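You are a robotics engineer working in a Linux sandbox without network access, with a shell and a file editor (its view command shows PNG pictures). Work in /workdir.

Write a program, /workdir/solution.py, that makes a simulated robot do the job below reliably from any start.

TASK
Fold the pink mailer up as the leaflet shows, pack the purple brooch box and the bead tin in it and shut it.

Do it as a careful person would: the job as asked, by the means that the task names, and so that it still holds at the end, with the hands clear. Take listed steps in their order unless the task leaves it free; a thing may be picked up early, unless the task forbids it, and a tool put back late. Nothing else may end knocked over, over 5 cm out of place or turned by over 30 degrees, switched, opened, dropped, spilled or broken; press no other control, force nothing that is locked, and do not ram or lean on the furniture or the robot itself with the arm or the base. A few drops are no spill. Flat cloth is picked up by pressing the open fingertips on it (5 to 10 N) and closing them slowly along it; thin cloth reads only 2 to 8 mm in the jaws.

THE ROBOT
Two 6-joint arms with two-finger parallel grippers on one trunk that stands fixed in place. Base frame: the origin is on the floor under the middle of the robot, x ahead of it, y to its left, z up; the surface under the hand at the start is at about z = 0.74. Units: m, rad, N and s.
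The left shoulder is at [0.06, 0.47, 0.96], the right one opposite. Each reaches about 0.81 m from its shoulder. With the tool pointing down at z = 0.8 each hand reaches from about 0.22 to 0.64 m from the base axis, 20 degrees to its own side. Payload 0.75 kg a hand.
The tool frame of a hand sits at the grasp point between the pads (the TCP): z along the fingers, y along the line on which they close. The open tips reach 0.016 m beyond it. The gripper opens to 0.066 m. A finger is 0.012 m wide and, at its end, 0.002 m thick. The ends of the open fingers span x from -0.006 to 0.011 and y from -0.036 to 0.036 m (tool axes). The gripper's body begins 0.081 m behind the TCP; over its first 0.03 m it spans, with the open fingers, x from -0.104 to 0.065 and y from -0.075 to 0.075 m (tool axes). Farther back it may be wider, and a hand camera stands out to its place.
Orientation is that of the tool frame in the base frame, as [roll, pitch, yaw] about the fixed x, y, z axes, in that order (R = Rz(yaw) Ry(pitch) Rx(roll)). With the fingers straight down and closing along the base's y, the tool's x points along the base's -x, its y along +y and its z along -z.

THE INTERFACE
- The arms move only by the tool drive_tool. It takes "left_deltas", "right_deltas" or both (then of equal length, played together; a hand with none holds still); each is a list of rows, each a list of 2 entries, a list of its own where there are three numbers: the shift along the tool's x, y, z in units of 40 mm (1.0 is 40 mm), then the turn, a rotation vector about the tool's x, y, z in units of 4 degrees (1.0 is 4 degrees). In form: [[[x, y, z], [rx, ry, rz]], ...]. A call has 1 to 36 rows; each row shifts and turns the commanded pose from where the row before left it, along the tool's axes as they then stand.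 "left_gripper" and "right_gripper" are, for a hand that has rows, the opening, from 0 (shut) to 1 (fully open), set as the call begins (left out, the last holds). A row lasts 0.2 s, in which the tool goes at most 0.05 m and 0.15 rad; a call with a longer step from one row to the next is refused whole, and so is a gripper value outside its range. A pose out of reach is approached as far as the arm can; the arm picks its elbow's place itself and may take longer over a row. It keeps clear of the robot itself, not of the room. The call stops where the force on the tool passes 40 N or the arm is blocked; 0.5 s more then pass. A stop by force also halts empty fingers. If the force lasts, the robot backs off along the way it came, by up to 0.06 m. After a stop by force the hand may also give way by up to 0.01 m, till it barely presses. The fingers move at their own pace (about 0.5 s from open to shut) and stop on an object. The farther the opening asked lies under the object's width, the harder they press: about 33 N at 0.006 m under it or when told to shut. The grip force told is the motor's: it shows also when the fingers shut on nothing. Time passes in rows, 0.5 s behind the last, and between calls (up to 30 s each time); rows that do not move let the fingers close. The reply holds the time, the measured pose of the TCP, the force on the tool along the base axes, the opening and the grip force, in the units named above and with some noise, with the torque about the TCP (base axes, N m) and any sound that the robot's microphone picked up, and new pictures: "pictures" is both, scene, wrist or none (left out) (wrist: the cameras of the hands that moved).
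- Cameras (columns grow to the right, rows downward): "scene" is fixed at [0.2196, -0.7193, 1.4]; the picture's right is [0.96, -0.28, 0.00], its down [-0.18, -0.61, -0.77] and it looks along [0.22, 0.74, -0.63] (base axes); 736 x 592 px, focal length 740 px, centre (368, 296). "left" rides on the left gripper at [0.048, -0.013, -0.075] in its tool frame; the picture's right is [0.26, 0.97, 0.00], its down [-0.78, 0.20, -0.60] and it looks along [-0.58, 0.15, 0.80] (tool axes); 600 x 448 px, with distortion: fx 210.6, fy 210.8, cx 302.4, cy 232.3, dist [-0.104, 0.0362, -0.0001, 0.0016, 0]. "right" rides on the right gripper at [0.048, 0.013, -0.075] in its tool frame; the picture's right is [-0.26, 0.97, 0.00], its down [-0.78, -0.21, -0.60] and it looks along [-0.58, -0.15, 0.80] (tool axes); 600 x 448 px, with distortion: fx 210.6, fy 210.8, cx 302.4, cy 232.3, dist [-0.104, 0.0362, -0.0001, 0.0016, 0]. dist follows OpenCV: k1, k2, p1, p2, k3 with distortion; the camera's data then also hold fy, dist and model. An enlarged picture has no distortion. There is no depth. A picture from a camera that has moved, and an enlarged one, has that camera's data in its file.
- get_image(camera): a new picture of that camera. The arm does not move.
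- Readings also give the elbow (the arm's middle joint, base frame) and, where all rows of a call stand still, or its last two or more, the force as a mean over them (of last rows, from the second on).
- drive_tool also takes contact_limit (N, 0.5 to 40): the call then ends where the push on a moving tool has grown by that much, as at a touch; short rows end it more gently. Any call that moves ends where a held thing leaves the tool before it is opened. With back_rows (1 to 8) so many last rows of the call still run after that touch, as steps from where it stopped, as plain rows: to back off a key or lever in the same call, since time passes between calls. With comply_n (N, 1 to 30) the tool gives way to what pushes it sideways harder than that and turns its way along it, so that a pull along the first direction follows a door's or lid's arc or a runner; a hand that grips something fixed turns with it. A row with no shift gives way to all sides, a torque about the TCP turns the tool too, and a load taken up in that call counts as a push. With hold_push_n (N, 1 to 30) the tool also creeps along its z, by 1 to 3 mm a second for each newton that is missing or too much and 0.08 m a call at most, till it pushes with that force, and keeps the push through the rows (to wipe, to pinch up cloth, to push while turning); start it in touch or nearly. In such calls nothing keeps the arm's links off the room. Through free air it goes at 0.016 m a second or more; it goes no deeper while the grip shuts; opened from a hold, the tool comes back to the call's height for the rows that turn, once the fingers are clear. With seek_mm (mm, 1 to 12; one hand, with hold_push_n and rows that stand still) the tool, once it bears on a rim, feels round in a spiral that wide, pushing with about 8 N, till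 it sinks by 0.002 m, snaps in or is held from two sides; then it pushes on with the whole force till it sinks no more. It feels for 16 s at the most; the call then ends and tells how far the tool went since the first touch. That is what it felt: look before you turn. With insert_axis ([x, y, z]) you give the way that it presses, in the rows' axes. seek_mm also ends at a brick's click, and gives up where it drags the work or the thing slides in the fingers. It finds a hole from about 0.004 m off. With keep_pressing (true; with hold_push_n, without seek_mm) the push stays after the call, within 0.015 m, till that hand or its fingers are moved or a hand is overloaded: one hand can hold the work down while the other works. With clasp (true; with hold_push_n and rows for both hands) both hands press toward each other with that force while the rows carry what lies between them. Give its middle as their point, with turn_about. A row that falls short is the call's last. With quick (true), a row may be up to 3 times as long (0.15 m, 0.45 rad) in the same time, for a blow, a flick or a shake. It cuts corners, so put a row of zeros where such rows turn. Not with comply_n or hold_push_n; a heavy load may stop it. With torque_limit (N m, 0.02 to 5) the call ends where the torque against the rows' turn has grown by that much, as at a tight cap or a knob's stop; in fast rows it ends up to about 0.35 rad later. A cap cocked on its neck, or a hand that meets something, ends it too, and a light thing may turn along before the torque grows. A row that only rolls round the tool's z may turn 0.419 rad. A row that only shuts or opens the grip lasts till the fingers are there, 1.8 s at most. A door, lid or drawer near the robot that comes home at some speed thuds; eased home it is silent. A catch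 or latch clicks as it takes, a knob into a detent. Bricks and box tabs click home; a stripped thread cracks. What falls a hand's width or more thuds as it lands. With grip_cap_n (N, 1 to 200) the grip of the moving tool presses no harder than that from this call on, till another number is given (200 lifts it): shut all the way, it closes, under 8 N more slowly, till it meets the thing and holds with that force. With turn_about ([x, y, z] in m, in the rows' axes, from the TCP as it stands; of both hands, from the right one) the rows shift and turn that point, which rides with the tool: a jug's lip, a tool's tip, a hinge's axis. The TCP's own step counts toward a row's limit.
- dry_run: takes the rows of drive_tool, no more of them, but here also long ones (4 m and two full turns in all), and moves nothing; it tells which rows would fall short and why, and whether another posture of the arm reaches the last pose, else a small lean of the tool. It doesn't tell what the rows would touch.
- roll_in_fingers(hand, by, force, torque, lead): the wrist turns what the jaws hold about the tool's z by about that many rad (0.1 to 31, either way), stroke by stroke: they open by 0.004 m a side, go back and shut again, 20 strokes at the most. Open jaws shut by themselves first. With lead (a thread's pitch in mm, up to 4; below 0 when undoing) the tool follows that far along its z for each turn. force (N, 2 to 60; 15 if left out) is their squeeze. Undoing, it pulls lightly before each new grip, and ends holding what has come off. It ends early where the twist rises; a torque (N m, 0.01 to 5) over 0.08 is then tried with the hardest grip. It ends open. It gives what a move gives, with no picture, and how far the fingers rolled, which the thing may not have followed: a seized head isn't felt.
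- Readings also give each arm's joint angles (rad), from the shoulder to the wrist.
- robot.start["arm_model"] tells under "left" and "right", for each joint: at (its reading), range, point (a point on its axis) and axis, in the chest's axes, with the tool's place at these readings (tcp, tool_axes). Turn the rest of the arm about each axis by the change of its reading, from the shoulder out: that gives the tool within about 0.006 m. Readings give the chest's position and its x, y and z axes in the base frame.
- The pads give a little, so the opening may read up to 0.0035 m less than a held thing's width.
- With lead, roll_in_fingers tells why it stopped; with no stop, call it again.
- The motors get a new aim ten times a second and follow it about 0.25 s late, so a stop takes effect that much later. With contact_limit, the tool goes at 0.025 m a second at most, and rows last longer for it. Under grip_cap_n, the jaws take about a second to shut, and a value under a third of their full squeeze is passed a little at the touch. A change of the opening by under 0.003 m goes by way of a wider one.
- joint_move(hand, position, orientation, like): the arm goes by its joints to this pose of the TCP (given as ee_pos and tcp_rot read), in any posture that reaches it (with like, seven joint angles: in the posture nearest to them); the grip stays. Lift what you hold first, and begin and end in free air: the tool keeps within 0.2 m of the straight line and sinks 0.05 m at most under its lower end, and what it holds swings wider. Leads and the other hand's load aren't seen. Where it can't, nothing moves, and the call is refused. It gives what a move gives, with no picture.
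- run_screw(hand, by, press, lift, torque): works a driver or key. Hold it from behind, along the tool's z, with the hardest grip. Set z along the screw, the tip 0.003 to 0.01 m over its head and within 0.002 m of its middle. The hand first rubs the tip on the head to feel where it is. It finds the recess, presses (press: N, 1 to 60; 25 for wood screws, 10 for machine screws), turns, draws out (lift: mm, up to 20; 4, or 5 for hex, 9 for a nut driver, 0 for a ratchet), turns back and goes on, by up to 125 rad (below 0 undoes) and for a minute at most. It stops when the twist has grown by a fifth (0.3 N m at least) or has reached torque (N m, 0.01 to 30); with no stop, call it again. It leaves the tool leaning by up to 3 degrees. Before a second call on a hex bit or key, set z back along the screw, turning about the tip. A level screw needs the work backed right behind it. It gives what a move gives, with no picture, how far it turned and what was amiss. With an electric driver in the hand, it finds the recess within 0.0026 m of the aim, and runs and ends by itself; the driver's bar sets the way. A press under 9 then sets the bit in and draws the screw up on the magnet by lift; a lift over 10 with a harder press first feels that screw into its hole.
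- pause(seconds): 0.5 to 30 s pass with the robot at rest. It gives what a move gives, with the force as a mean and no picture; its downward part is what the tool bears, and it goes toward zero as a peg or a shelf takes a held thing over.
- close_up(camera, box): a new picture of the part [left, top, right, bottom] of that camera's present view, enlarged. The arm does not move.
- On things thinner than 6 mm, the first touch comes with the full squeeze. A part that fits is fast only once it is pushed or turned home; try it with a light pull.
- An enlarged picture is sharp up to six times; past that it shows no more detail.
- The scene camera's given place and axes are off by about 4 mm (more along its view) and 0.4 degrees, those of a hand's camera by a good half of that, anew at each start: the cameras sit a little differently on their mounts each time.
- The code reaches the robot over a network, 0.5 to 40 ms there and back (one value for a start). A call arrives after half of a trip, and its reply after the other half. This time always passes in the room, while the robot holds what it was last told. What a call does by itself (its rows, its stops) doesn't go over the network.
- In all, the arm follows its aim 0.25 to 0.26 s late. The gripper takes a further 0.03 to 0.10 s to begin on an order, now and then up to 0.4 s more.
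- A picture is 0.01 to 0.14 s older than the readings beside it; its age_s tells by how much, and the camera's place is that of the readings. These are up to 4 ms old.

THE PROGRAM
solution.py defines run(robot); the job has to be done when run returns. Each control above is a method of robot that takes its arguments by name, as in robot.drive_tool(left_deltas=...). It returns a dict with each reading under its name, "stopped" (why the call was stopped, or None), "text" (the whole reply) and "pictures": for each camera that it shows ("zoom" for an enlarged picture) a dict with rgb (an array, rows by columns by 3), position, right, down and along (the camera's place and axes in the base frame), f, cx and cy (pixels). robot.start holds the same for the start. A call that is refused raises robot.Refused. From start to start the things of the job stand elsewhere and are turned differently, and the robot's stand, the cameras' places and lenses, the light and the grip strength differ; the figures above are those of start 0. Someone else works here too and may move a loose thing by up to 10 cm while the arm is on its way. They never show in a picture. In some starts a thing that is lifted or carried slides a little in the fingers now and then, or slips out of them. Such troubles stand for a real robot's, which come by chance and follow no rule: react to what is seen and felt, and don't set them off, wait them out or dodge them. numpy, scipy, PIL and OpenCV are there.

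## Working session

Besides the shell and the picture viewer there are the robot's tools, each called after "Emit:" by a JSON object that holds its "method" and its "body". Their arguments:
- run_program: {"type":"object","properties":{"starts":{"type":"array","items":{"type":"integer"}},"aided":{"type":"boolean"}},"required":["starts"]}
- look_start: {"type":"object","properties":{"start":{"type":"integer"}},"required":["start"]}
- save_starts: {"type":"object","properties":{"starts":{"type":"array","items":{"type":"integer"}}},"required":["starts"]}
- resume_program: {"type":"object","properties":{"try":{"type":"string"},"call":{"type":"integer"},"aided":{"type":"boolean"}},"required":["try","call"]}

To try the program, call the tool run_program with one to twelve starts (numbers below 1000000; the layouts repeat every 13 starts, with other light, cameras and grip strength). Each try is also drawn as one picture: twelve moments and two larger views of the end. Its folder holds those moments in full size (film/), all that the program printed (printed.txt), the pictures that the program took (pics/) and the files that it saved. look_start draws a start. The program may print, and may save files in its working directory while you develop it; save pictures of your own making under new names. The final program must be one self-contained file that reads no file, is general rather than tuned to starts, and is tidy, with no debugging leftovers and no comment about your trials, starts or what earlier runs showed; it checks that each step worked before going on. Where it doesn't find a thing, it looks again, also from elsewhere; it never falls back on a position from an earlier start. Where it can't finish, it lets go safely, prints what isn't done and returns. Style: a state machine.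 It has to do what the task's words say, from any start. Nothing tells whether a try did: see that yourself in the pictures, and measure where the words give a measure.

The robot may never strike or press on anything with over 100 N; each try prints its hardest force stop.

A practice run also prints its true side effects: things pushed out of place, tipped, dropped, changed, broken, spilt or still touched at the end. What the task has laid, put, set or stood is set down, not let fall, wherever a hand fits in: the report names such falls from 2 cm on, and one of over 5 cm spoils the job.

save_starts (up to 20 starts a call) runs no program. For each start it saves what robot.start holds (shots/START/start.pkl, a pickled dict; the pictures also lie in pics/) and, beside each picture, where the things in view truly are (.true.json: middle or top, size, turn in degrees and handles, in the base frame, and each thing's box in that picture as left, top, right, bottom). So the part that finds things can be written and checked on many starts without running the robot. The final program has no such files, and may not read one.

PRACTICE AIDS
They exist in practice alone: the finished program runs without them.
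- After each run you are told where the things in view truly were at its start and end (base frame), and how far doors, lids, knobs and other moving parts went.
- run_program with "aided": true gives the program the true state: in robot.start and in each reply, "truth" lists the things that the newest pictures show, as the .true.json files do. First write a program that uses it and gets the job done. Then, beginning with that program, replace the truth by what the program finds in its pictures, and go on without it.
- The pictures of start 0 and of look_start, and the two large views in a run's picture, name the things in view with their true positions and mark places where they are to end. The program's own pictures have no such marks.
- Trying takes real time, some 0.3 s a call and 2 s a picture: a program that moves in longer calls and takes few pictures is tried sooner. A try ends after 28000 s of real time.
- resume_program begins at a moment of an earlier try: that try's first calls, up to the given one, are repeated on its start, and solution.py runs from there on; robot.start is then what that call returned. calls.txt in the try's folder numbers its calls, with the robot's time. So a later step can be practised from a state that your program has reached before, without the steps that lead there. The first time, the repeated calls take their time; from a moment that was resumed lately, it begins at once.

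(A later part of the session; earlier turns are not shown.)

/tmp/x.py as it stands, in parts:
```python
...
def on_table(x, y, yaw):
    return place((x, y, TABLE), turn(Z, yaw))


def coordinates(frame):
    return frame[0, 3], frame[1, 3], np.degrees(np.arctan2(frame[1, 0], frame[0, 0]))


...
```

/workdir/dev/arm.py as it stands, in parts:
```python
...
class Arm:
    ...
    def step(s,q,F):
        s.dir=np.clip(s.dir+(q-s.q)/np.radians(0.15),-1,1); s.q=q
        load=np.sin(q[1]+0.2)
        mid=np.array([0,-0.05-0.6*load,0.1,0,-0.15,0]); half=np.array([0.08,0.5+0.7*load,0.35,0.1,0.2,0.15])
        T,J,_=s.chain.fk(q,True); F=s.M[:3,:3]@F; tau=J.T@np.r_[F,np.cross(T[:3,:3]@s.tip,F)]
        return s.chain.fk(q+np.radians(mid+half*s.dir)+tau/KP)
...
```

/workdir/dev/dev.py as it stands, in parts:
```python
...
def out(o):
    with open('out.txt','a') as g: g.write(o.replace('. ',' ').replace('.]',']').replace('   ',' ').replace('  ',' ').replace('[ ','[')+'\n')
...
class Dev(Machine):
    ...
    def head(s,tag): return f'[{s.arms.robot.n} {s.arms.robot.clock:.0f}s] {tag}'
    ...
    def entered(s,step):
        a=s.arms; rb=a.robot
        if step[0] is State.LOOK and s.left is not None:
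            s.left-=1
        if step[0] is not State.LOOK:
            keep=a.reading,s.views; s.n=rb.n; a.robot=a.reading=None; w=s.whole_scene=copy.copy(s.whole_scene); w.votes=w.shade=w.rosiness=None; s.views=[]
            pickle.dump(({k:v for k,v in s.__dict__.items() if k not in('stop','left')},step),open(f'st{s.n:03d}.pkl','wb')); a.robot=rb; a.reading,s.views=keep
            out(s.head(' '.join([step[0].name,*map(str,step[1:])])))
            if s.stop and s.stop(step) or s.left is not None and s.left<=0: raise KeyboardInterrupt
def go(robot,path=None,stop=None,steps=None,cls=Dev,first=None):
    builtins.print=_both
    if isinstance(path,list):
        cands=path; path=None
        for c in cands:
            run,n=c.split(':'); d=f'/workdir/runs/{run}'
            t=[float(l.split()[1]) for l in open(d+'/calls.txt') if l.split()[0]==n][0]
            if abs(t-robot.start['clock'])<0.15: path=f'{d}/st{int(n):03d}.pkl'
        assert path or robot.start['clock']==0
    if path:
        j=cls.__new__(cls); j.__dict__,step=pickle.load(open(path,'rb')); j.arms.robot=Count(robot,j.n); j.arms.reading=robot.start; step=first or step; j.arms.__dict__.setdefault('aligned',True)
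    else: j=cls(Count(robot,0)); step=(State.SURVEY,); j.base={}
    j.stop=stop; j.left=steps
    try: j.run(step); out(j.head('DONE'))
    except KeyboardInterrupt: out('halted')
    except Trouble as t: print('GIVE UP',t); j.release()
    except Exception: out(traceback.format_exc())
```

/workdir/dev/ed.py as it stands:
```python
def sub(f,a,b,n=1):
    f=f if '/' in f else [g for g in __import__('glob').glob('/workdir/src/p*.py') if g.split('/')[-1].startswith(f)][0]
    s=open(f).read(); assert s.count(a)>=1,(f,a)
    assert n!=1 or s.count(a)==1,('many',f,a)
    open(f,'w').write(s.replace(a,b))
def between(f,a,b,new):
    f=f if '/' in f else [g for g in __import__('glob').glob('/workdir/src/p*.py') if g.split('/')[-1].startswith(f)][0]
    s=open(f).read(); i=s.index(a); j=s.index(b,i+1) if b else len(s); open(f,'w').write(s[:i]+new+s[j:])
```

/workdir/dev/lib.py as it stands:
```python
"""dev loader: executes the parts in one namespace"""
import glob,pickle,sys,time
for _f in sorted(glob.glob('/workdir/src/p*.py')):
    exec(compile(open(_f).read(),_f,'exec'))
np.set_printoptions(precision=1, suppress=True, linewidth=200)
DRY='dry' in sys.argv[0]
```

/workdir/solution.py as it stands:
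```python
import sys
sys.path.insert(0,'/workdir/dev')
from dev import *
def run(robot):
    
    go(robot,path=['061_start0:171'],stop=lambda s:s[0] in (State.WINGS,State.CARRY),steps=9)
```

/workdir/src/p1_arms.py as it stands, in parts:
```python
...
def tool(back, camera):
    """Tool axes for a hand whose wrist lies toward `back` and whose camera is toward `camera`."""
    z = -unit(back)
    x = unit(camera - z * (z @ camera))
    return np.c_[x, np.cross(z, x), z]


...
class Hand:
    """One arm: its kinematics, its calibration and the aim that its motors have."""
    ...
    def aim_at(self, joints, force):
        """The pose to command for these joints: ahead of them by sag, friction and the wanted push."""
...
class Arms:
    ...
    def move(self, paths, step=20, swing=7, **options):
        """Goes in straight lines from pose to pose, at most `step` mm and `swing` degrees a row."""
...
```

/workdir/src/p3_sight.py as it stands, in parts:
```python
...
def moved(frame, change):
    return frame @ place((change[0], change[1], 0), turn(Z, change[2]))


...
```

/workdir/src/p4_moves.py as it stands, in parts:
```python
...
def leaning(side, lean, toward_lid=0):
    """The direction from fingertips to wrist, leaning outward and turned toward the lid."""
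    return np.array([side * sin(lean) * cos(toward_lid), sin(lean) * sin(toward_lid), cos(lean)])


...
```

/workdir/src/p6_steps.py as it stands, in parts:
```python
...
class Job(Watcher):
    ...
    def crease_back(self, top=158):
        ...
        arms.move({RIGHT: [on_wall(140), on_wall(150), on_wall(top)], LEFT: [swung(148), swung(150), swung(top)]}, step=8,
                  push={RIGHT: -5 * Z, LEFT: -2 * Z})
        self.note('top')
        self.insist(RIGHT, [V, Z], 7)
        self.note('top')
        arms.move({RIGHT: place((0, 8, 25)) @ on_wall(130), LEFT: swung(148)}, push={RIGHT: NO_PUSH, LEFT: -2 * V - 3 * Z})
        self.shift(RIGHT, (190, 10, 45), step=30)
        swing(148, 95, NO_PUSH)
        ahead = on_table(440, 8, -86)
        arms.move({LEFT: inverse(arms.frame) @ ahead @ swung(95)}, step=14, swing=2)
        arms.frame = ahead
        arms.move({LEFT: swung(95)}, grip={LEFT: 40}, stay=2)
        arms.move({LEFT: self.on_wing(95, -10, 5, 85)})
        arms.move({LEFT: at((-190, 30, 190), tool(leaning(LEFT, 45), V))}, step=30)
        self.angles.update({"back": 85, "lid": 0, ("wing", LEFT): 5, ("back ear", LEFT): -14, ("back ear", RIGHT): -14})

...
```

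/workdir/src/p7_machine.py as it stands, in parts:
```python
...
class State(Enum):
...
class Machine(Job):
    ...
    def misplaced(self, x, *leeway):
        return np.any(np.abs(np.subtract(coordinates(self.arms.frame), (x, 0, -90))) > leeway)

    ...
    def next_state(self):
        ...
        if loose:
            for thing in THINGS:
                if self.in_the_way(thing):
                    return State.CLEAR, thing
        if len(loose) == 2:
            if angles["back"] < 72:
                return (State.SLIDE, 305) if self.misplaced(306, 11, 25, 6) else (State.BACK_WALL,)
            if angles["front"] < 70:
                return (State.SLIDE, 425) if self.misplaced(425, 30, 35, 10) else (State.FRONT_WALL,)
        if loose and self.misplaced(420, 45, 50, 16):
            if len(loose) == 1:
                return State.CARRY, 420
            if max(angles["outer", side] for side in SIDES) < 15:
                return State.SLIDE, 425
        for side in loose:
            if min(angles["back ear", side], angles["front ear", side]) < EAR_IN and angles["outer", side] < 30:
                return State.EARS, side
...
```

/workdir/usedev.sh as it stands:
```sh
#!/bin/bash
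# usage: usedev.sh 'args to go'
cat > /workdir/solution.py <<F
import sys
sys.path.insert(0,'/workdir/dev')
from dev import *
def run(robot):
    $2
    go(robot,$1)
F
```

```bash
cd /workdir && cat > dev/dry.py <<'E'
"""dry run of the machine: python dry.py [dx dy dyaw] [v]"""
from fake import *
import lib
class F2(Fake):
    Refused=KeyError
    def joint_move(s,**kw): return s.read()
    def read(s):
        r=super().read()
        for side in SIDES:
            if s.w[side]==0: r[NAME[side]+'_width']=s.job.gripw/1000
        return r
class M(Machine):
    gripw=2; err=(0,0,0)
    def note(s,*a): pass
    def fitted(s,*a): pass
    def entered(s,step):
        if step[0] is not State.LOOK: print(f'== {s.arms.robot.t:.0f}s',step[0].name,*step[1:],np.round(coordinates(s.arms.frame)))
        s.step=step if step[0] is not State.LOOK else s.step
        if step[0] in(State.PACK,State.CLEAR): s.gripw=THINGS[step[1]][0]-2
        else: s.gripw=2
    def view(s,c): return None
    def close_view(s): return None
    def sighted(s,t): return True
    def packed(s,t): return t in s.set_in
    def land(s,side,spot,axes,level,tip=TIP): super().land(side,spot,axes,level,tip); return level
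    def look(s):
        if s.step[0] in(State.SLIDE,State.CARRY,State.BACK_WALL): s.arms.frame=moved(s.arms.frame,s.err)
        if s.step[0] is State.SHUT: s.angles.update(back=90,lid=90,tuck=90)
        super().look()
lib.search_place=lambda v,f,*a:f
lib.fit_mailer=lambda v,f,a,p:(f,a,1)
lib.calibrate=lambda c,v,f:(f,np.ones(9))
lib.search_thing=lambda v,t,*a:(J.places[t],1)
def dry(err=(0,0,0),quiet=False,places=None):
    global J
    f=F2(); J=j=M(f); f.job=j; j.err=err
    j.places=places or {'brooch box':on_table(300,330,40),'bead tin':on_table(450,-250,-20)}
    for side,h in j.arms.hands.items():
        def row(q,F,h=h,side=side):
            if sys._getframe(1).f_code.co_name=='play': f.rows[side].append(q)
            return Hand.aim_at(h,q,F)
        h.aim_at=row
    j.run(); print('total',round(f.t),'s',f.n,'calls')
if __name__=='__main__':
    dry(tuple(map(float,sys.argv[1:4])) if len(sys.argv)>3 else (0,0,0))
E
cd dev; sed -n 1,30p view.py | cut -c1-200; time python dry.py 2>&1 | cut -c1-170 | tail -150
```

```text
from lib import *
from scipy.spatial import cKDTree
def boxpts(lo,hi,s=6):
    g=np.stack(np.meshgrid(*[np.linspace(a,b,max(2,int((b-a)/s)+1)) for a,b in zip(lo,hi)]),-1).reshape(-1,3)
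    return g[np.any((g==lo)|(g==hi),1)]
def handpts(w):
    F=[]
    for d in np.arange(0,76,2.5):
        for s in(1,-1):
            xs=np.linspace(max(-4-d*.36,-28),min(8+d*.36,30),7)
            for y in (w/2+d*.087,w/2+2+d*.384): F+=[(x,s*y,16-d) for x in xs]
    G=[boxpts((-15,s*(w/2+22)-12,-81),(15,s*(w/2+22)+12,-60)) for s in(1,-1)]
    return dict(finger=np.array(F),root=np.vstack(G),rail=boxpts((-20,-72,-105),(20,72,-81)),cam=boxpts((25,-25,-112),(65,25,-78)),
      brk=np.vstack([boxpts((-115,-24,-148),(-65,24,-98)),boxpts((-65,-12,-125),(-20,12,-105))]),body=boxpts((-25,-25,-215),(25,25,-105)))
def panelpts(angles,s=3):
    P=folded(angles); out={}
    for n,(_,_,_,o) in PANELS.items():
        o=np.array(o,'f4'); lo,hi=o.min(0),o.max(0)
        if n not in _c:
            g=np.stack(np.meshgrid(np.arange(lo[0],hi[0],s),np.arange(lo[1],hi[1],s)),-1).reshape(-1,2)
            g=[p for p in g if cv2.pointPolygonTest(o,(float(p[0]),float(p[1])),False)>=0]
            for a,b in zip(o,np.roll(o,1,0)): g+=list(np.linspace(a,b,int(np.linalg.norm(a-b)/s)+2))
            _c[n]=np.c_[np.array(g),np.full(len(g),1.4)]
        out[n]=apply(P[n],_c[n])
    return out
_c={}
START=pickle.load(open('/workdir/shots/11/start.pkl','rb'))
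HS={s:Hand(s,START) for s in SIDES}
def nm(n): return n if isinstance(n,str) else f'{"LR"[n[1]>0]}{n[0]}'
def check(tag,hands,angles,x0=410,y0=0,near=12,out=None):
== 0s SURVEY [0. 0. 0.]
== 51s CLEAR brooch box [340.  50. -90.]
== 72s CLEAR bead tin [340.  50. -90.]
== 96s SLIDE 305 [340.  50. -90.]
== 123s BACK_WALL [305.   0. -90.]
153s raise_back:105>take_wing:52 Lfinger/Lwing=-1
154s raise_back:105>take_wing:53 Lfinger/Lwing=-1
163s raise_back:106>crease_back:79 Lfinger/Lwing=-1
199s raise_back:106>crease_back:101 L limit=4
== 212s FRONT_WALL [440.   8. -86.]
218s crease_front:111 Rrail/Rwing=7
228s crease_front:113 L elbow=41
253s crease_front:127 Rrail/Rwing=6
== 264s EARS -1 [440.   8. -86.]
277s fold_ears:157>fold_ear:145 Lfinger/Lback ear=-1
283s fold_ears:157>fold_ear:146 Lfinger/Lback ear=-1
295s fold_ears:157>fold_ear:145 Lfinger/Lfront ear=4
300s fold_ears:157>fold_ear:146 Lfinger/Lfront ear=-1 Lfinger/front=7
== 319s EARS 1 [440.   8. -86.]
331s fold_ears:157>fold_ear:145 Rfinger/Rback ear=-1 Rbrk/leaflet=5
337s fold_ears:157>fold_ear:146 Rfinger/Rback ear=-1 Rbrk/Rwing=6
349s fold_ears:157>fold_ear:145 Rfinger/Rfront ear=4
354s fold_ears:157>fold_ear:146 Rfinger/Rfront ear=-1 Rfinger/front=7
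== 373s SIDE_WALL -1 [440.   8. -86.]
411s fold_side:225>roll_flap:190 Lfinger/Linner=-1 Lfinger/Ltop=4 Lfinger/Lfront ear=2
412s fold_side:225>roll_flap:195 Lfinger/Lfront ear=-1 Lfinger/Ltop=6 Lfinger/Linner=-1
413s fold_side:225>roll_flap:195 L pitch=16 Lfinger/Lfront ear=-1 Lfinger/Linner=-1
414s fold_side:225>roll_flap:195 L pitch=17 Lfinger/Lfront ear=-1 Lfinger/Linner=-1
414s fold_side:225>roll_flap:195 Lfinger/Lfront ear=-1 Lfinger/Linner=-1
415s fold_side:225>roll_flap:195 Lfinger/Lfront ear=-1 Lfinger/Linner=-1 Lroot/Linner=5
416s fold_side:225>roll_flap:195 Lfinger/Lfront ear=-1 Lfinger/Linner=-1 Lroot/Linner=2
416s fold_side:225>roll_flap:195 Lfinger/Lfront ear=-1 Lfinger/Linner=-0 Lroot/Linner=-0
418s fold_side:225>roll_flap:201 Lfinger/Lfront ear=-1 Lfinger/Linner=-1 Lroot/Linner=-1 Lfinger/front=0 hands=18
419s fold_side:225>roll_flap:202 Lfinger/front=1 Lfinger/Lfront ear=-1 Lfinger/Linner=-1 Lroot/Linner=-0
421s fold_side:225>roll_flap:203 Lfinger/front=-0 Lfinger/Lfront ear=-1 Lfinger/Linner=-1 Lroot/Linner=-1 hands=13
422s fold_side:225>roll_flap:204 Lfinger/front=0 Lfinger/Lfront ear=5 Lfinger/Linner=-1 Lroot/Linner=-0 hands=18
423s fold_side:225>roll_flap:205 Lfinger/Lfront ear=5 Lfinger/Linner=1
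425s fold_side:226>seat_flap:213 Lbrk/tuck=6
425s fold_side:226>seat_flap:214 Lfinger/Ltop=7 Lfinger/Linner=7 Lbrk/tuck=5
426s fold_side:226>seat_flap:214 Lfinger/Louter=3 Lfinger/Ltop=-1 Lfinger/Linner=-1 Lbrk/tuck=4
428s fold_side:226>seat_flap:216 Lfinger/Louter=3 Lfinger/Ltop=-1 Lfinger/Linner=-1 Lbrk/tuck=4
429s fold_side:226>seat_flap:216 Lfinger/Louter=3 Lfinger/Ltop=-1 Lfinger/Linner=-1 Lbrk/tuck=4
== 443s SIDE_WALL 1 [440.   8. -86.]
481s fold_side:225>roll_flap:190 Rfinger/Rinner=-1 Rfinger/Rtop=4 Rfinger/Rfront ear=2
482s fold_side:225>roll_flap:195 Rfinger/Rfront ear=-1 Rfinger/Rtop=6 Rfinger/Rinner=-1
482s fold_side:225>roll_flap:195 Rfinger/Rfront ear=-1 Rfinger/Rinner=-1
483s fold_side:225>roll_flap:195 Rfinger/Rfront ear=-1 Rfinger/Rinner=-1
484s fold_side:225>roll_flap:195 Rfinger/Rfront ear=-1 Rfinger/Rinner=-1
485s fold_side:225>roll_flap:195 Rfinger/Rfront ear=-1 Rfinger/Rinner=-1 Rroot/Rinner=5
485s fold_side:225>roll_flap:195 Rfinger/Rfront ear=-1 Rfinger/Rinner=-1 Rroot/Rinner=2
486s fold_side:225>roll_flap:195 Rfinger/Rfront ear=-1 Rfinger/Rinner=-0 Rroot/Rinner=0
487s fold_side:225>roll_flap:201 Rfinger/Rfront ear=-1 Rfinger/Rinner=-1 Rroot/Rinner=-1 Rfinger/front=0 hands=18
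489s fold_side:225>roll_flap:202 Rfinger/front=1 Rfinger/Rfront ear=-1 Rfinger/Rinner=-1 Rroot/Rinner=-0
491s fold_side:225>roll_flap:203 Rfinger/front=-0 Rfinger/Rfront ear=-1 Rfinger/Rinner=-1 Rroot/Rinner=-1 hands=13
492s fold_side:225>roll_flap:204 Rfinger/front=0 Rfinger/Rfront ear=5 Rfinger/Rinner=-1 Rroot/Rinner=-0 hands=18
493s fold_side:225>roll_flap:205 Rfinger/Rfront ear=5 Rfinger/Rinner=1
494s fold_side:226>seat_flap:213 Rbrk/tuck=6
495s fold_side:226>seat_flap:214 Rfinger/Rtop=7 Rfinger/Rinner=7 Rbrk/tuck=5
496s fold_side:226>seat_flap:214 Rfinger/Router=3 Rfinger/Rtop=-1 Rfinger/Rinner=-1 Rbrk/tuck=4
497s fold_side:226>seat_flap:216 Rfinger/Router=3 Rfinger/Rtop=-1 Rfinger/Rinner=-1 Rbrk/tuck=4
499s fold_side:226>seat_flap:216 Rfinger/Router=3 Rfinger/Rtop=-1 Rfinger/Rinner=-1 Rbrk/tuck=4
== 512s CARRY 380 [440.   8. -86.]
516s carry_to:235 Rfinger/Rfront ear=-1 Rfinger/Router=-1 Rfinger/Rtop=-1 Rfinger/Rinner=-1
518s carry_to:236 Rfinger/Rfront ear=-1 Rfinger/Router=-1 Rfinger/Rtop=-1 Rfinger/Rinner=-1 Rfinger/front=-1
== 528s WINGS [380.   0. -90.]
534s bend_wings:256 Lfinger/Lwing=-1 Rfinger/Rwing=-1
538s bend_wings:257 Lfinger/Lwing=-1 Rfinger/Rwing=-1
== 552s WING -1 [380.   0. -90.]
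568s crease_wing:276>go:272 Lfinger/Lwing=-1
569s crease_wing:277>go:272 Lfinger/Lwing=-1
571s crease_wing:278>go:272 Lfinger/lid=2 Lfinger/Lwing=-1
572s crease_wing:279>go:272 Lfinger/lid=-1 Lfinger/tuck=4 Lfinger/Lwing=-1 Lroot/Lwing=4
576s crease_wing:282>go:272 Lfinger/Lwing=-1
578s crease_wing:283>go:272 Lfinger/Lwing=-1
== 590s WING 1 [380.   0. -90.]
605s crease_wing:276>go:272 Rfinger/Rwing=-1
607s crease_wing:277>go:272 Rfinger/Rwing=-1
608s crease_wing:278>go:272 Rfinger/lid=2 Rfinger/Rwing=-1
610s crease_wing:279>go:272 Rfinger/lid=-1 Rfinger/tuck=4 Rfinger/Rwing=-1 Rroot/Rwing=4
614s crease_wing:282>go:272 Rfinger/Rwing=-1
616s crease_wing:283>go:272 Rfinger/Rwing=-1
== 628s TUCK [380.   0. -90.]
633s bend_tuck:299>hold_rim:289 Lfinger/Louter=1 Lfinger/Ltop=0 Lfinger/Linner=2 Lfinger/Lfront ear=4
634s bend_tuck:299>hold_rim:289 Lfinger/Lfront ear=4 Lfinger/Louter=2 Lfinger/Ltop=1 Lfinger/Linner=2
641s bend_tuck:302 Rfinger/tuck=-1
645s bend_tuck:303 Rfinger/tuck=-1
== 661s PACK brooch box [380.   0. -90.]
681s pack:382>set_down:356 Lfinger/Ltop=4 Lfinger/Linner=4
== 690s PACK bead tin [380.   0. -90.]
710s pack:382>set_down:356 Rfinger/Rtop=4 Rfinger/Rinner=4
== 719s SHUT [380.   0. -90.]
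725s shut_lid:407>hold_rim:289 Lfinger/Louter=1 Lfinger/Ltop=0 Lfinger/Linner=2 Lfinger/Lfront ear=4
726s shut_lid:407>hold_rim:289 Lfinger/Lfront ear=4 Lfinger/Louter=2 Lfinger/Ltop=1 Lfinger/Linner=2
734s shut_lid:410 Rfinger/lid=-0 Rfinger/tuck=0
736s shut_lid:413 Lfinger/Lfront ear=4 Lfinger/Louter=2 Lfinger/Ltop=1 Lfinger/Linner=2 Rfinger/lid=-1 Rfinger/tuck=-1
737s shut_lid:413 Lfinger/Lfront ear=4 Lfinger/Louter=2 Lfinger/Ltop=1 Lfinger/Linner=2 Rfinger/lid=-1 Rfinger/tuck=-1
739s shut_lid:413 Lfinger/Lfront ear=4 Lfinger/Louter=2 Lfinger/Ltop=1 Lfinger/Linner=2 Rfinger/lid=-1 Rfinger/tuck=-1
740s shut_lid:413 Lfinger/Lwing=4 Lfinger/Lfront ear=4 Lfinger/Louter=2 Lfinger/Ltop=1 Lfinger/Linner=2 Rfinger/tuck=-0 Rfinger/lid=-0
741s shut_lid:413 Lfinger/Lwing=3 Lfinger/Lfront ear=4 Lfinger/Louter=2 Lfinger/Ltop=1 Lfinger/Linner=2 Rfinger/tuck=-0 Rfinger/lid=-0
742s shut_lid:413 Lfinger/Lwing=4 Lfinger/Lfront ear=4 Lfinger/Louter=2 Lfinger/Ltop=1 Lfinger/Linner=2 Rfinger/lid=-0 Rfinger/tuck=-0
743s shut_lid:413 Lfinger/Lwing=4 Lfinger/Lfront ear=4 Lfinger/Louter=2 Lfinger/Ltop=1 Lfinger/Linner=2 Rfinger/lid=-0 Rfinger/tuck=-0
744s shut_lid:413 Lfinger/Lwing=4 Lfinger/Lfront ear=4 Lfinger/Louter=2 Lfinger/Ltop=1 Lfinger/Linner=2 Rfinger/lid=-0 Rfinger/tuck=-1 Rfinger/front=6
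746s shut_lid:415 Lfinger/Lwing=5 Lfinger/Lfront ear=4 Lfinger/Louter=2 Lfinger/Ltop=1 Lfinger/Linner=2 Rfinger/front=6 Rfinger/lid=-0 Rfinger/tuck=-0
748s shut_lid:417 Lfinger/lid=7 Lfinger/Lwing=7 Lfinger/Lfront ear=4 Lfinger/Louter=2 Lfinger/Ltop=1 Lfinger/Linner=2 Rfinger/lid=-0 Rfinger/front=6
total 767 s 355 calls
real	0m34.685s
user	0m34.639s
sys	0m0.095s
```

```bash
cd /workdir && python - <<'E'
import sys; sys.path.insert(0,'/workdir/dev')
from ed import *
sub('p6','        arms.move({LEFT: at((-190, 30, 190), tool(leaning(LEFT, 45), V))}, step=30)\n','')
sub('p6','on_table(440, 8, -86)','on_table(436, 8, -86)')
sub('p7','self.misplaced(425, 30, 35, 10)','self.misplaced(418, 22, 35, 10)')
sub('p7','return (State.SLIDE, 425) if','return (State.SLIDE, 418) if')
f='/workdir/dev/dev.py'
sub(f,"if s.stop and s.stop(step) or","if time.time()>END or s.tries[step]>=3 or s.stop and s.stop(step) or")
sub(f,"first=None):\n","first=None,minutes=30):\n    global END; END=time.time()+60*minutes\n")
sub(f,"out(s.head(' '.join([step[0].name,*map(str,step[1:])])))","out(s.head(' '.join([step[0].name,*map(str,step[1:])]))+time.strftime(' @%M:%S'))")
E
./usedev.sh "minutes=28"
```

```text
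(no output)
```

Emit:
{"method": "run_program", "body": {"starts": [1,2,3,5,8], "aided": true}}

```text
start 1: the program ran to its end; ended at 611 s after 378 calls; force stops 2, the hardest at 40 N; side effects: none; picture: runs/063_start1/film.png
truly, at the start (base frame, m): pink mailer middle [0.315, 0.084, 0.741], turned -72.0 degrees; purple brooch box middle [0.475, 0.369, 0.749], turned -166.0 degrees; pink mailer inside top [0.319, 0.085, 0.743], turned -72.0 degrees; bead tin middle [0.326, -0.308, 0.748], turned -28.0 degrees; pink mailer left back ear middle [0.365, 0.228, 0.741], turned to 0.0 degrees (shut 90.0, open 0.0); pink mailer left outer wall middle [0.276, 0.207, 0.741], turned to 0.0 degrees (shut 90.0, open 0.0); pink mailer left wall top middle [0.266, 0.239, 0.741], turned to 0.0 degrees (shut 90.0, open 0.0); pink mailer left lid wing middle [0.457, 0.243, 0.741], turned to 0.0 degrees (shut 90.0, open 0.0); pink mailer back wall middle [0.403, 0.111, 0.741], turned to -0.0 degrees (shut 90.0, open 0.0); pink mailer left inner wall middle [0.256, 0.271, 0.741], turned to 0.0 degrees (shut 90.0, open 0.0); pink mailer right wall top middle [0.364, -0.072, 0.741], turned to 0.0 degrees (shut 90.0, open 0.0); pink mailer right inner wall middle [0.374, -0.103, 0.741], turned to 0.0 degrees (shut 90.0, open 0.0); pink mailer lid middle [0.489, 0.139, 0.741], turned to -0.0 degrees (shut 90.0, open 0.0); pink mailer right outer wall middle [0.354, -0.039, 0.741], turned to 0.0 degrees (shut 90.0, open 0.0); pink mailer right front ear middle [0.266, -0.06, 0.741], turned to -0.0 degrees (shut 90.0, open 0.0); pink mailer left front ear middle [0.192, 0.173, 0.741], turned to -0.0 degrees (shut 90.0, open 0.0)
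truly, at the end (base frame, m): pink mailer middle [0.43, 0.019, 0.741], turned -99.0 degrees; purple brooch box middle [0.475, 0.369, 0.749], turned -166.0 degrees; pink mailer inside top [0.434, 0.019, 0.743], turned -99.0 degrees; bead tin middle [0.402, -0.395, 0.748], turned 0.0 degrees; pink mailer left inner wall middle [0.446, 0.124, 0.801], turned to 73.7 degrees (shut 90.0, open 0.0); pink mailer right lid wing middle [0.482, -0.1, 0.863], turned to -0.8 degrees (shut 90.0, open 0.0); pink mailer left wall top middle [0.45, 0.154, 0.793], turned to 44.4 degrees (shut 90.0, open 0.0); pink mailer left front ear middle [0.41, 0.12, 0.771], turned to 86.0 degrees (shut 90.0, open 0.0); pink mailer left lid wing middle [0.515, 0.117, 0.863], turned to -0.7 degrees (shut 90.0, open 0.0); pink mailer right front ear middle [0.379, -0.077, 0.771], turned to 74.2 degrees (shut 90.0, open 0.0); pink mailer tuck flap middle [0.504, 0.008, 0.949], turned to 0.2 degrees (shut 90.0, open 0.0); pink mailer left outer wall middle [0.447, 0.135, 0.765], turned to 51.3 degrees (shut 90.0, open 0.0); pink mailer front wall middle [0.368, 0.028, 0.772], turned to 88.8 degrees (shut 90.0, open 0.0); pink mailer lid middle [0.498, 0.009, 0.862], turned to -0.6 degrees (shut 90.0, open 0.0); pink mailer right wall top middle [0.406, -0.142, 0.742], turned to -0.1 degrees (shut 90.0, open 0.0); pink mailer right back ear middle [0.451, -0.084, 0.772], turned to 81.8 degrees (shut 90.0, open 0.0)
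truly, parts that move: pink mailer left back ear turns from 90 (shut) to 0 (open) degrees: 0 at the start, -38.8 to 144.8 on the way, 84.5 at the end; pink mailer left outer wall turns from 90 (shut) to 0 (open) degrees: 0 at the start, 0 to 91 on the way, 51.3 at the end; pink mailer left wall top turns from 90 (shut) to 0 (open) degrees: 0 at the start, -0.2 to 92.1 on the way, 44.4 at the end; pink mailer left lid wing turns from 90 (shut) to 0 (open) degrees: 0 at the start, -11.5 to 35.8 on the way, -0.7 at the end; pink mailer back wall turns from 90 (shut) to 0 (open) degrees: -0 at the start, -0.1 to 151 on the way, 86.8 at the end; pink mailer left inner wall turns from 90 (shut) to 0 (open) degrees: 0 at the start, -0.1 to 134.4 on the way, 73.7 at the end; pink mailer right wall top turns from 90 (shut) to 0 (open) degrees: 0 at the start, -0.1 to 0 on the way, -0.1 at the end; pink mailer right inner wall turns from 90 (shut) to 0 (open) degrees: 0 at the start, 0 to 0.1 on the way, 0 at the end
Trying to roll the side walls over the ears: stopped in row 5 (left hand): the force on the tool passed its limit at 40 N (the readings are from after the stop); the commanded pose is now the measured one.
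Trying to roll the side walls over the ears: stopped in row 2 (right hand): the force on the tool passed its limit at 40 N (the readings are from after the stop); the commanded pose is now the measured one.

start 2: the program ran to its end; ended at 348 s after 217 calls; force stops 0; side effects: none; picture: runs/063_start2/film.png
truly, at the start (base frame, m): pink mailer middle [0.326, -0.003, 0.741], turned -96.0 degrees; purple brooch box middle [0.48, 0.297, 0.749], turned 43.0 degrees; pink mailer inside top [0.33, -0.004, 0.743], turned -96.0 degrees; bead tin middle [0.533, -0.305, 0.748], turned 106.0 degrees; pink mailer right inner wall middle [0.306, -0.198, 0.741], turned to 0.0 degrees (shut 90.0, open 0.0); pink mailer right wall top middle [0.309, -0.165, 0.741], turned to 0.0 degrees (shut 90.0, open 0.0); pink mailer right back ear middle [0.403, -0.134, 0.741], turned to 0.0 degrees (shut 90.0, open 0.0); pink mailer right outer wall middle [0.312, -0.132, 0.741], turned to 0.0 degrees (shut 90.0, open 0.0); pink mailer right lid wing middle [0.497, -0.131, 0.741], turned to 0.0 degrees (shut 90.0, open 0.0); pink mailer left outer wall middle [0.339, 0.125, 0.741], turned to 0.0 degrees (shut 90.0, open 0.0); pink mailer right front ear middle [0.223, -0.116, 0.741], turned to -0.0 degrees (shut 90.0, open 0.0); pink mailer left wall top middle [0.342, 0.159, 0.741], turned to 0.0 degrees (shut 90.0, open 0.0); pink mailer left inner wall middle [0.346, 0.192, 0.741], turned to 0.0 degrees (shut 90.0, open 0.0); pink mailer left front ear middle [0.248, 0.128, 0.741], turned to -0.0 degrees (shut 90.0, open 0.0); pink mailer left back ear middle [0.428, 0.109, 0.741], turned to 0.0 degrees (shut 90.0, open 0.0); pink mailer back wall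 middle [0.417, -0.013, 0.741], turned to -0.0 degrees (shut 90.0, open 0.0)
truly, at the end (base frame, m): pink mailer middle [0.431, -0.006, 0.741], turned -82.0 degrees; purple brooch box middle [0.398, 0.397, 0.749], turned 1.0 degrees; pink mailer inside top [0.435, -0.005, 0.743], turned -82.0 degrees; bead tin middle [0.401, -0.394, 0.748], turned 180.0 degrees; pink mailer right lid wing middle [0.522, -0.105, 0.863], turned to 0.1 degrees (shut 90.0, open 0.0); pink mailer left lid wing middle [0.492, 0.113, 0.863], turned to 1.4 degrees (shut 90.0, open 0.0); pink mailer right front ear middle [0.357, -0.139, 0.742], turned to 0.6 degrees (shut 90.0, open 0.0); pink mailer left front ear middle [0.325, 0.103, 0.743], turned to 1.1 degrees (shut 90.0, open 0.0); pink mailer right outer wall middle [0.448, -0.134, 0.742], turned to 0.1 degrees (shut 90.0, open 0.0); pink mailer tuck flap middle [0.518, 0.006, 0.948], turned to 0.2 degrees (shut 90.0, open 0.0); pink mailer right wall top middle [0.453, -0.167, 0.742], turned to -0.0 degrees (shut 90.0, open 0.0); pink mailer left outer wall middle [0.414, 0.122, 0.742], turned to 0.3 degrees (shut 90.0, open 0.0); pink mailer left wall top middle [0.41, 0.155, 0.742], turned to 0.2 degrees (shut 90.0, open 0.0); pink mailer left inner wall middle [0.405, 0.188, 0.742], turned to 0.0 degrees (shut 90.0, open 0.0); pink mailer right inner wall middle [0.457, -0.2, 0.742], turned to 0.1 degrees (shut 90.0, open 0.0); pink mailer lid middle [0.507, 0.004, 0.862], turned to 0.1 degrees (shut 90.0, open 0.0)
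truly, parts that move: pink mailer right inner wall turns from 90 (shut) to 0 (open) degrees: 0 at the start, 0 to 0.1 on the way, 0.1 at the end; pink mailer right wall top turns from 90 (shut) to 0 (open) degrees: 0 at the start, -0.1 to 0 on the way, -0 at the end; pink mailer right back ear turns from 90 (shut) to 0 (open) degrees: 0 at the start, -31.6 to 1 on the way, -14 at the end; pink mailer right outer wall turns from 90 (shut) to 0 (open) degrees: 0 at the start, 0 to 0.8 on the way, 0.1 at the end; pink mailer right lid wing turns from 90 (shut) to 0 (open) degrees: 0 at the start, 0 to 1 on the way, 0.1 at the end; pink mailer left outer wall turns from 90 (shut) to 0 (open) degrees: 0 at the start, 0 to 1.2 on the way, 0.3 at the end; pink mailer right front ear turns from 90 (shut) to 0 (open) degrees: -0 at the start, -0 to 0.7 on the way, 0.6 at the end; pink mailer left wall top turns from 90 (shut) to 0 (open) degrees: 0 at the start, -0.2 to 0.2 on the way, 0.2 at the end
Trying to raise the front wall: the left arm cannot take the joint angles [ 62.  71.  20.  -7.  90. -18.].
Trying to raise the front wall: the left arm cannot take the joint angles [ 62.  70.  21.  -7.  89. -18.].
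Trying to raise the front wall: the left arm cannot take the joint angles [ 62.  70.  21.  -7.  89. -18.].

start 3: the program ran to its end; ended at 328 s after 205 calls; force stops 0; side effects: none; picture: runs/063_start3/film.png
truly, at the start (base frame, m): pink mailer middle [0.298, 0.054, 0.741], turned -85.0 degrees; purple brooch box middle [0.242, 0.352, 0.749], turned -39.0 degrees; pink mailer inside top [0.302, 0.055, 0.743], turned -85.0 degrees; bead tin middle [0.284, -0.28, 0.748], turned 73.0 degrees; pink mailer left back ear middle [0.378, 0.184, 0.741], turned to 0.0 degrees (shut 90.0, open 0.0); pink mailer right outer wall middle [0.31, -0.074, 0.741], turned to 0.0 degrees (shut 90.0, open 0.0); pink mailer right wall top middle [0.313, -0.108, 0.741], turned to 0.0 degrees (shut 90.0, open 0.0); pink mailer left outer wall middle [0.287, 0.183, 0.741], turned to 0.0 degrees (shut 90.0, open 0.0); pink mailer right back ear middle [0.4, -0.06, 0.741], turned to 0.0 degrees (shut 90.0, open 0.0); pink mailer left wall top middle [0.284, 0.216, 0.741], turned to 0.0 degrees (shut 90.0, open 0.0); pink mailer right inner wall middle [0.316, -0.141, 0.741], turned to 0.0 degrees (shut 90.0, open 0.0); pink mailer left lid wing middle [0.471, 0.18, 0.741], turned to 0.0 degrees (shut 90.0, open 0.0); pink mailer left inner wall middle [0.281, 0.25, 0.741], turned to 0.0 degrees (shut 90.0, open 0.0); pink mailer back wall middle [0.39, 0.062, 0.741], turned to -0.0 degrees (shut 90.0, open 0.0); pink mailer right front ear middle [0.219, -0.076, 0.741], turned to -0.0 degrees (shut 90.0, open 0.0); pink mailer lid middle [0.48, 0.071, 0.741], turned to -0.0 degrees (shut 90.0, open 0.0)
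truly, at the end (base frame, m): pink mailer middle [0.429, -0.011, 0.741], turned -80.0 degrees; purple brooch box middle [0.387, 0.399, 0.749], turned 1.0 degrees; pink mailer inside top [0.433, -0.011, 0.743], turned -80.0 degrees; bead tin middle [0.399, -0.39, 0.748], turned 0.0 degrees; pink mailer left lid wing middle [0.488, 0.11, 0.862], turned to 0.4 degrees (shut 90.0, open 0.0); pink mailer right lid wing middle [0.525, -0.106, 0.862], turned to -0.0 degrees (shut 90.0, open 0.0); pink mailer right front ear middle [0.36, -0.147, 0.742], turned to 0.3 degrees (shut 90.0, open 0.0); pink mailer left front ear middle [0.319, 0.094, 0.743], turned to 1.2 degrees (shut 90.0, open 0.0); pink mailer left wall top middle [0.401, 0.149, 0.742], turned to 0.5 degrees (shut 90.0, open 0.0); pink mailer tuck flap middle [0.519, 0.004, 0.947], turned to 0.2 degrees (shut 90.0, open 0.0); pink mailer left outer wall middle [0.407, 0.116, 0.742], turned to 0.3 degrees (shut 90.0, open 0.0); pink mailer right outer wall middle [0.451, -0.138, 0.742], turned to 0.1 degrees (shut 90.0, open 0.0); pink mailer left inner wall middle [0.396, 0.182, 0.742], turned to 0.3 degrees (shut 90.0, open 0.0); pink mailer right wall top middle [0.456, -0.172, 0.742], turned to 0.0 degrees (shut 90.0, open 0.0); pink mailer lid middle [0.507, 0.002, 0.861], turned to 0.3 degrees (shut 90.0, open 0.0); pink mailer right inner wall middle [0.462, -0.205, 0.742], turned to 0.0 degrees (shut 90.0, open 0.0)
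truly, parts that move: pink mailer left back ear turns from 90 (shut) to 0 (open) degrees: 0 at the start, -29.1 to 0.1 on the way, -12.9 at the end; pink mailer right outer wall turns from 90 (shut) to 0 (open) degrees: 0 at the start, 0 to 0.3 on the way, 0.1 at the end; pink mailer right wall top turns from 90 (shut) to 0 (open) degrees: 0 at the start, 0 to 0 on the way, 0 at the end; pink mailer left outer wall turns from 90 (shut) to 0 (open) degrees: 0 at the start, 0 to 1.8 on the way, 0.3 at the end; pink mailer right back ear turns from 90 (shut) to 0 (open) degrees: 0 at the start, -29.1 to 0.5 on the way, -12.9 at the end; pink mailer left wall top turns from 90 (shut) to 0 (open) degrees: 0 at the start, -0.2 to 0.5 on the way, 0.5 at the end; pink mailer right inner wall turns from 90 (shut) to 0 (open) degrees: 0 at the start, 0 to 0 on the way, 0 at the end; pink mailer left lid wing turns from 90 (shut) to 0 (open) degrees: 0 at the start, -10.7 to 35 on the way, 0.4 at the end
Trying to raise the front wall: the left hand cannot reach its place.
Trying to raise the front wall: the left hand cannot reach its place.
Trying to raise the front wall: the left hand cannot reach its place.

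start 5: the program ran to its end; ended at 408 s after 248 calls; force stops 0; side effects: none; picture: runs/063_start5/film.png
truly, at the start (base frame, m): pink mailer middle [0.307, 0.044, 0.741], turned -128.0 degrees; purple brooch box middle [0.346, 0.316, 0.749], turned -139.0 degrees; pink mailer inside top [0.31, 0.042, 0.743], turned -128.0 degrees; bead tin middle [0.498, -0.255, 0.748], turned 172.0 degrees; pink mailer left front ear middle [0.31, 0.196, 0.741], turned to -0.0 degrees (shut 90.0, open 0.0); pink mailer left wall top middle [0.407, 0.173, 0.741], turned to 0.0 degrees (shut 90.0, open 0.0); pink mailer left inner wall middle [0.427, 0.199, 0.741], turned to 0.0 degrees (shut 90.0, open 0.0); pink mailer left outer wall middle [0.386, 0.146, 0.741], turned to 0.0 degrees (shut 90.0, open 0.0); pink mailer right back ear middle [0.304, -0.108, 0.741], turned to 0.0 degrees (shut 90.0, open 0.0); pink mailer right lid wing middle [0.385, -0.155, 0.741], turned to 0.0 degrees (shut 90.0, open 0.0); pink mailer back wall middle [0.38, -0.012, 0.741], turned to -0.0 degrees (shut 90.0, open 0.0); pink mailer lid middle [0.451, -0.067, 0.741], turned to -0.0 degrees (shut 90.0, open 0.0); pink mailer right outer wall middle [0.228, -0.058, 0.741], turned to 0.0 degrees (shut 90.0, open 0.0); pink mailer right wall top middle [0.207, -0.085, 0.741], turned to 0.0 degrees (shut 90.0, open 0.0); pink mailer left back ear middle [0.454, 0.086, 0.741], turned to 0.0 degrees (shut 90.0, open 0.0); pink mailer front wall middle [0.234, 0.1, 0.741], turned to 0.0 degrees (shut 90.0, open 0.0)
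truly, at the end (base frame, m): pink mailer middle [0.437, -0.01, 0.741], turned -81.0 degrees; purple brooch box middle [0.401, 0.399, 0.749], turned 0.0 degrees; pink mailer inside top [0.441, -0.009, 0.743], turned -81.0 degrees; bead tin middle [0.4, -0.392, 0.748], turned -1.0 degrees; pink mailer left lid wing middle [0.492, 0.11, 0.863], turned to 0.5 degrees (shut 90.0, open 0.0); pink mailer right lid wing middle [0.528, -0.106, 0.863], turned to 0.2 degrees (shut 90.0, open 0.0); pink mailer right front ear middle [0.367, -0.145, 0.742], turned to 0.1 degrees (shut 90.0, open 0.0); pink mailer left front ear middle [0.328, 0.096, 0.743], turned to 1.3 degrees (shut 90.0, open 0.0); pink mailer tuck flap middle [0.519, 0.003, 0.948], turned to 0.2 degrees (shut 90.0, open 0.0); pink mailer left wall top middle [0.411, 0.151, 0.742], turned to 0.4 degrees (shut 90.0, open 0.0); pink mailer left outer wall middle [0.416, 0.117, 0.742], turned to 0.4 degrees (shut 90.0, open 0.0); pink mailer right outer wall middle [0.458, -0.137, 0.742], turned to 0.1 degrees (shut 90.0, open 0.0); pink mailer left inner wall middle [0.405, 0.184, 0.742], turned to 0.2 degrees (shut 90.0, open 0.0); pink mailer right wall top middle [0.463, -0.171, 0.742], turned to 0.0 degrees (shut 90.0, open 0.0); pink mailer lid middle [0.51, 0.002, 0.862], turned to -0.4 degrees (shut 90.0, open 0.0); pink mailer right inner wall middle [0.469, -0.204, 0.742], turned to 0.0 degrees (shut 90.0, open 0.0)
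truly, parts that move: pink mailer left front ear turns from 90 (shut) to 0 (open) degrees: -0 at the start, -0 to 1.3 on the way, 1.3 at the end; pink mailer left wall top turns from 90 (shut) to 0 (open) degrees: 0 at the start, -0.2 to 0.4 on the way, 0.4 at the end; pink mailer left inner wall turns from 90 (shut) to 0 (open) degrees: 0 at the start, -0.1 to 0.2 on the way, 0.2 at the end; pink mailer left outer wall turns from 90 (shut) to 0 (open) degrees: 0 at the start, 0 to 2.2 on the way, 0.4 at the end; pink mailer right back ear turns from 90 (shut) to 0 (open) degrees: 0 at the start, -35.8 to 0.1 on the way, -15.8 at the end; pink mailer right lid wing turns from 90 (shut) to 0 (open) degrees: 0 at the start, 0 to 0.2 on the way, 0.2 at the end; pink mailer back wall turns from 90 (shut) to 0 (open) degrees: -0 at the start, -0 to 150.2 on the way, 84.2 at the end; pink mailer lid turns from 90 (shut) to 0 (open) degrees: -0 at the start, -9.9 to 7.2 on the way, -0.4 at the end
Trying to raise the back wall: the wing is not between the jaws.
Trying to raise the front wall: the left arm cannot take the joint angles [ 64.  70.  28.  -8.  79. -14.].
Trying to raise the front wall: the left arm cannot take the joint angles [ 64.  70.  28.  -8.  79. -14.].
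Trying to raise the front wall: the left arm cannot take the joint angles [ 64.  70.  29.  -8.  79. -14.].

start 8: the program ran to its end; ended at 670 s after 419 calls; force stops 0; side effects: none; picture: runs/063_start8/film.png
truly, at the start (base frame, m): pink mailer middle [0.348, 0.129, 0.741], turned -94.0 degrees; purple brooch box middle [0.313, 0.414, 0.749], turned -3.0 degrees; pink mailer inside top [0.352, 0.128, 0.743], turned -94.0 degrees; bead tin middle [0.401, -0.297, 0.748], turned 77.0 degrees; pink mailer right wall top middle [0.337, -0.034, 0.741], turned to 0.0 degrees (shut 90.0, open 0.0); pink mailer right outer wall middle [0.339, 0.0, 0.741], turned to 0.0 degrees (shut 90.0, open 0.0); pink mailer right inner wall middle [0.335, -0.067, 0.741], turned to 0.0 degrees (shut 90.0, open 0.0); pink mailer left back ear middle [0.446, 0.245, 0.741], turned to 0.0 degrees (shut 90.0, open 0.0); pink mailer right back ear middle [0.43, 0.001, 0.741], turned to 0.0 degrees (shut 90.0, open 0.0); pink mailer left inner wall middle [0.36, 0.324, 0.741], turned to 0.0 degrees (shut 90.0, open 0.0); pink mailer left wall top middle [0.358, 0.291, 0.741], turned to 0.0 degrees (shut 90.0, open 0.0); pink mailer right front ear middle [0.249, 0.012, 0.741], turned to -0.0 degrees (shut 90.0, open 0.0); pink mailer left lid wing middle [0.538, 0.226, 0.741], turned to 0.0 degrees (shut 90.0, open 0.0); pink mailer left outer wall middle [0.356, 0.257, 0.741], turned to 0.0 degrees (shut 90.0, open 0.0); pink mailer back wall middle [0.44, 0.123, 0.741], turned to -0.0 degrees (shut 90.0, open 0.0); pink mailer right lid wing middle [0.524, 0.007, 0.741], turned to 0.0 degrees (shut 90.0, open 0.0)
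truly, at the end (base frame, m): pink mailer middle [0.438, -0.023, 0.741], turned -94.0 degrees; purple brooch box middle [0.409, 0.485, 0.749], turned -1.0 degrees; pink mailer inside top [0.442, -0.023, 0.743], turned -94.0 degrees; bead tin middle [0.402, -0.4, 0.748], turned 180.0 degrees; pink mailer left inner wall middle [0.447, 0.106, 0.808], turned to 62.8 degrees (shut 90.0, open 0.0); pink mailer right front ear middle [0.395, -0.119, 0.772], turned to 82.7 degrees (shut 90.0, open 0.0); pink mailer left front ear middle [0.409, 0.078, 0.772], turned to 81.0 degrees (shut 90.0, open 0.0); pink mailer left wall top middle [0.448, 0.124, 0.782], turned to 30.8 degrees (shut 90.0, open 0.0); pink mailer right lid wing middle [0.505, -0.137, 0.863], turned to 0.0 degrees (shut 90.0, open 0.0); pink mailer left lid wing middle [0.518, 0.081, 0.863], turned to 3.2 degrees (shut 90.0, open 0.0); pink mailer left outer wall middle [0.446, 0.099, 0.76], turned to 37.7 degrees (shut 90.0, open 0.0); pink mailer front wall middle [0.375, -0.019, 0.772], turned to 86.3 degrees (shut 90.0, open 0.0); pink mailer tuck flap middle [0.521, -0.029, 0.948], turned to 0.1 degrees (shut 90.0, open 0.0); pink mailer right back ear middle [0.469, -0.125, 0.773], turned to 80.9 degrees (shut 90.0, open 0.0); pink mailer right outer wall middle [0.43, -0.152, 0.742], turned to 0.0 degrees (shut 90.0, open 0.0); pink mailer left back ear middle [0.482, 0.073, 0.773], turned to 81.4 degrees (shut 90.0, open 0.0)
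truly, parts that move: pink mailer right wall top turns from 90 (shut) to 0 (open) degrees: 0 at the start, 0 to 0.1 on the way, 0 at the end; pink mailer right outer wall turns from 90 (shut) to 0 (open) degrees: 0 at the start, 0 to 0.4 on the way, 0 at the end; pink mailer right inner wall turns from 90 (shut) to 0 (open) degrees: 0 at the start, 0 to 0 on the way, -0 at the end; pink mailer left back ear turns from 90 (shut) to 0 (open) degrees: 0 at the start, -18.3 to 141.1 on the way, 81.4 at the end; pink mailer right back ear turns from 90 (shut) to 0 (open) degrees: 0 at the start, -18.3 to 141 on the way, 80.9 at the end; pink mailer left inner wall turns from 90 (shut) to 0 (open) degrees: 0 at the start, -0.3 to 118.7 on the way, 62.8 at the end; pink mailer left wall top turns from 90 (shut) to 0 (open) degrees: 0 at the start, -0.2 to 64.8 on the way, 30.8 at the end; pink mailer right front ear turns from 90 (shut) to 0 (open) degrees: -0 at the start, -33.2 to 143.4 on the way, 82.7 at the end
Trying to raise the back wall: the wing is not between the jaws.
```

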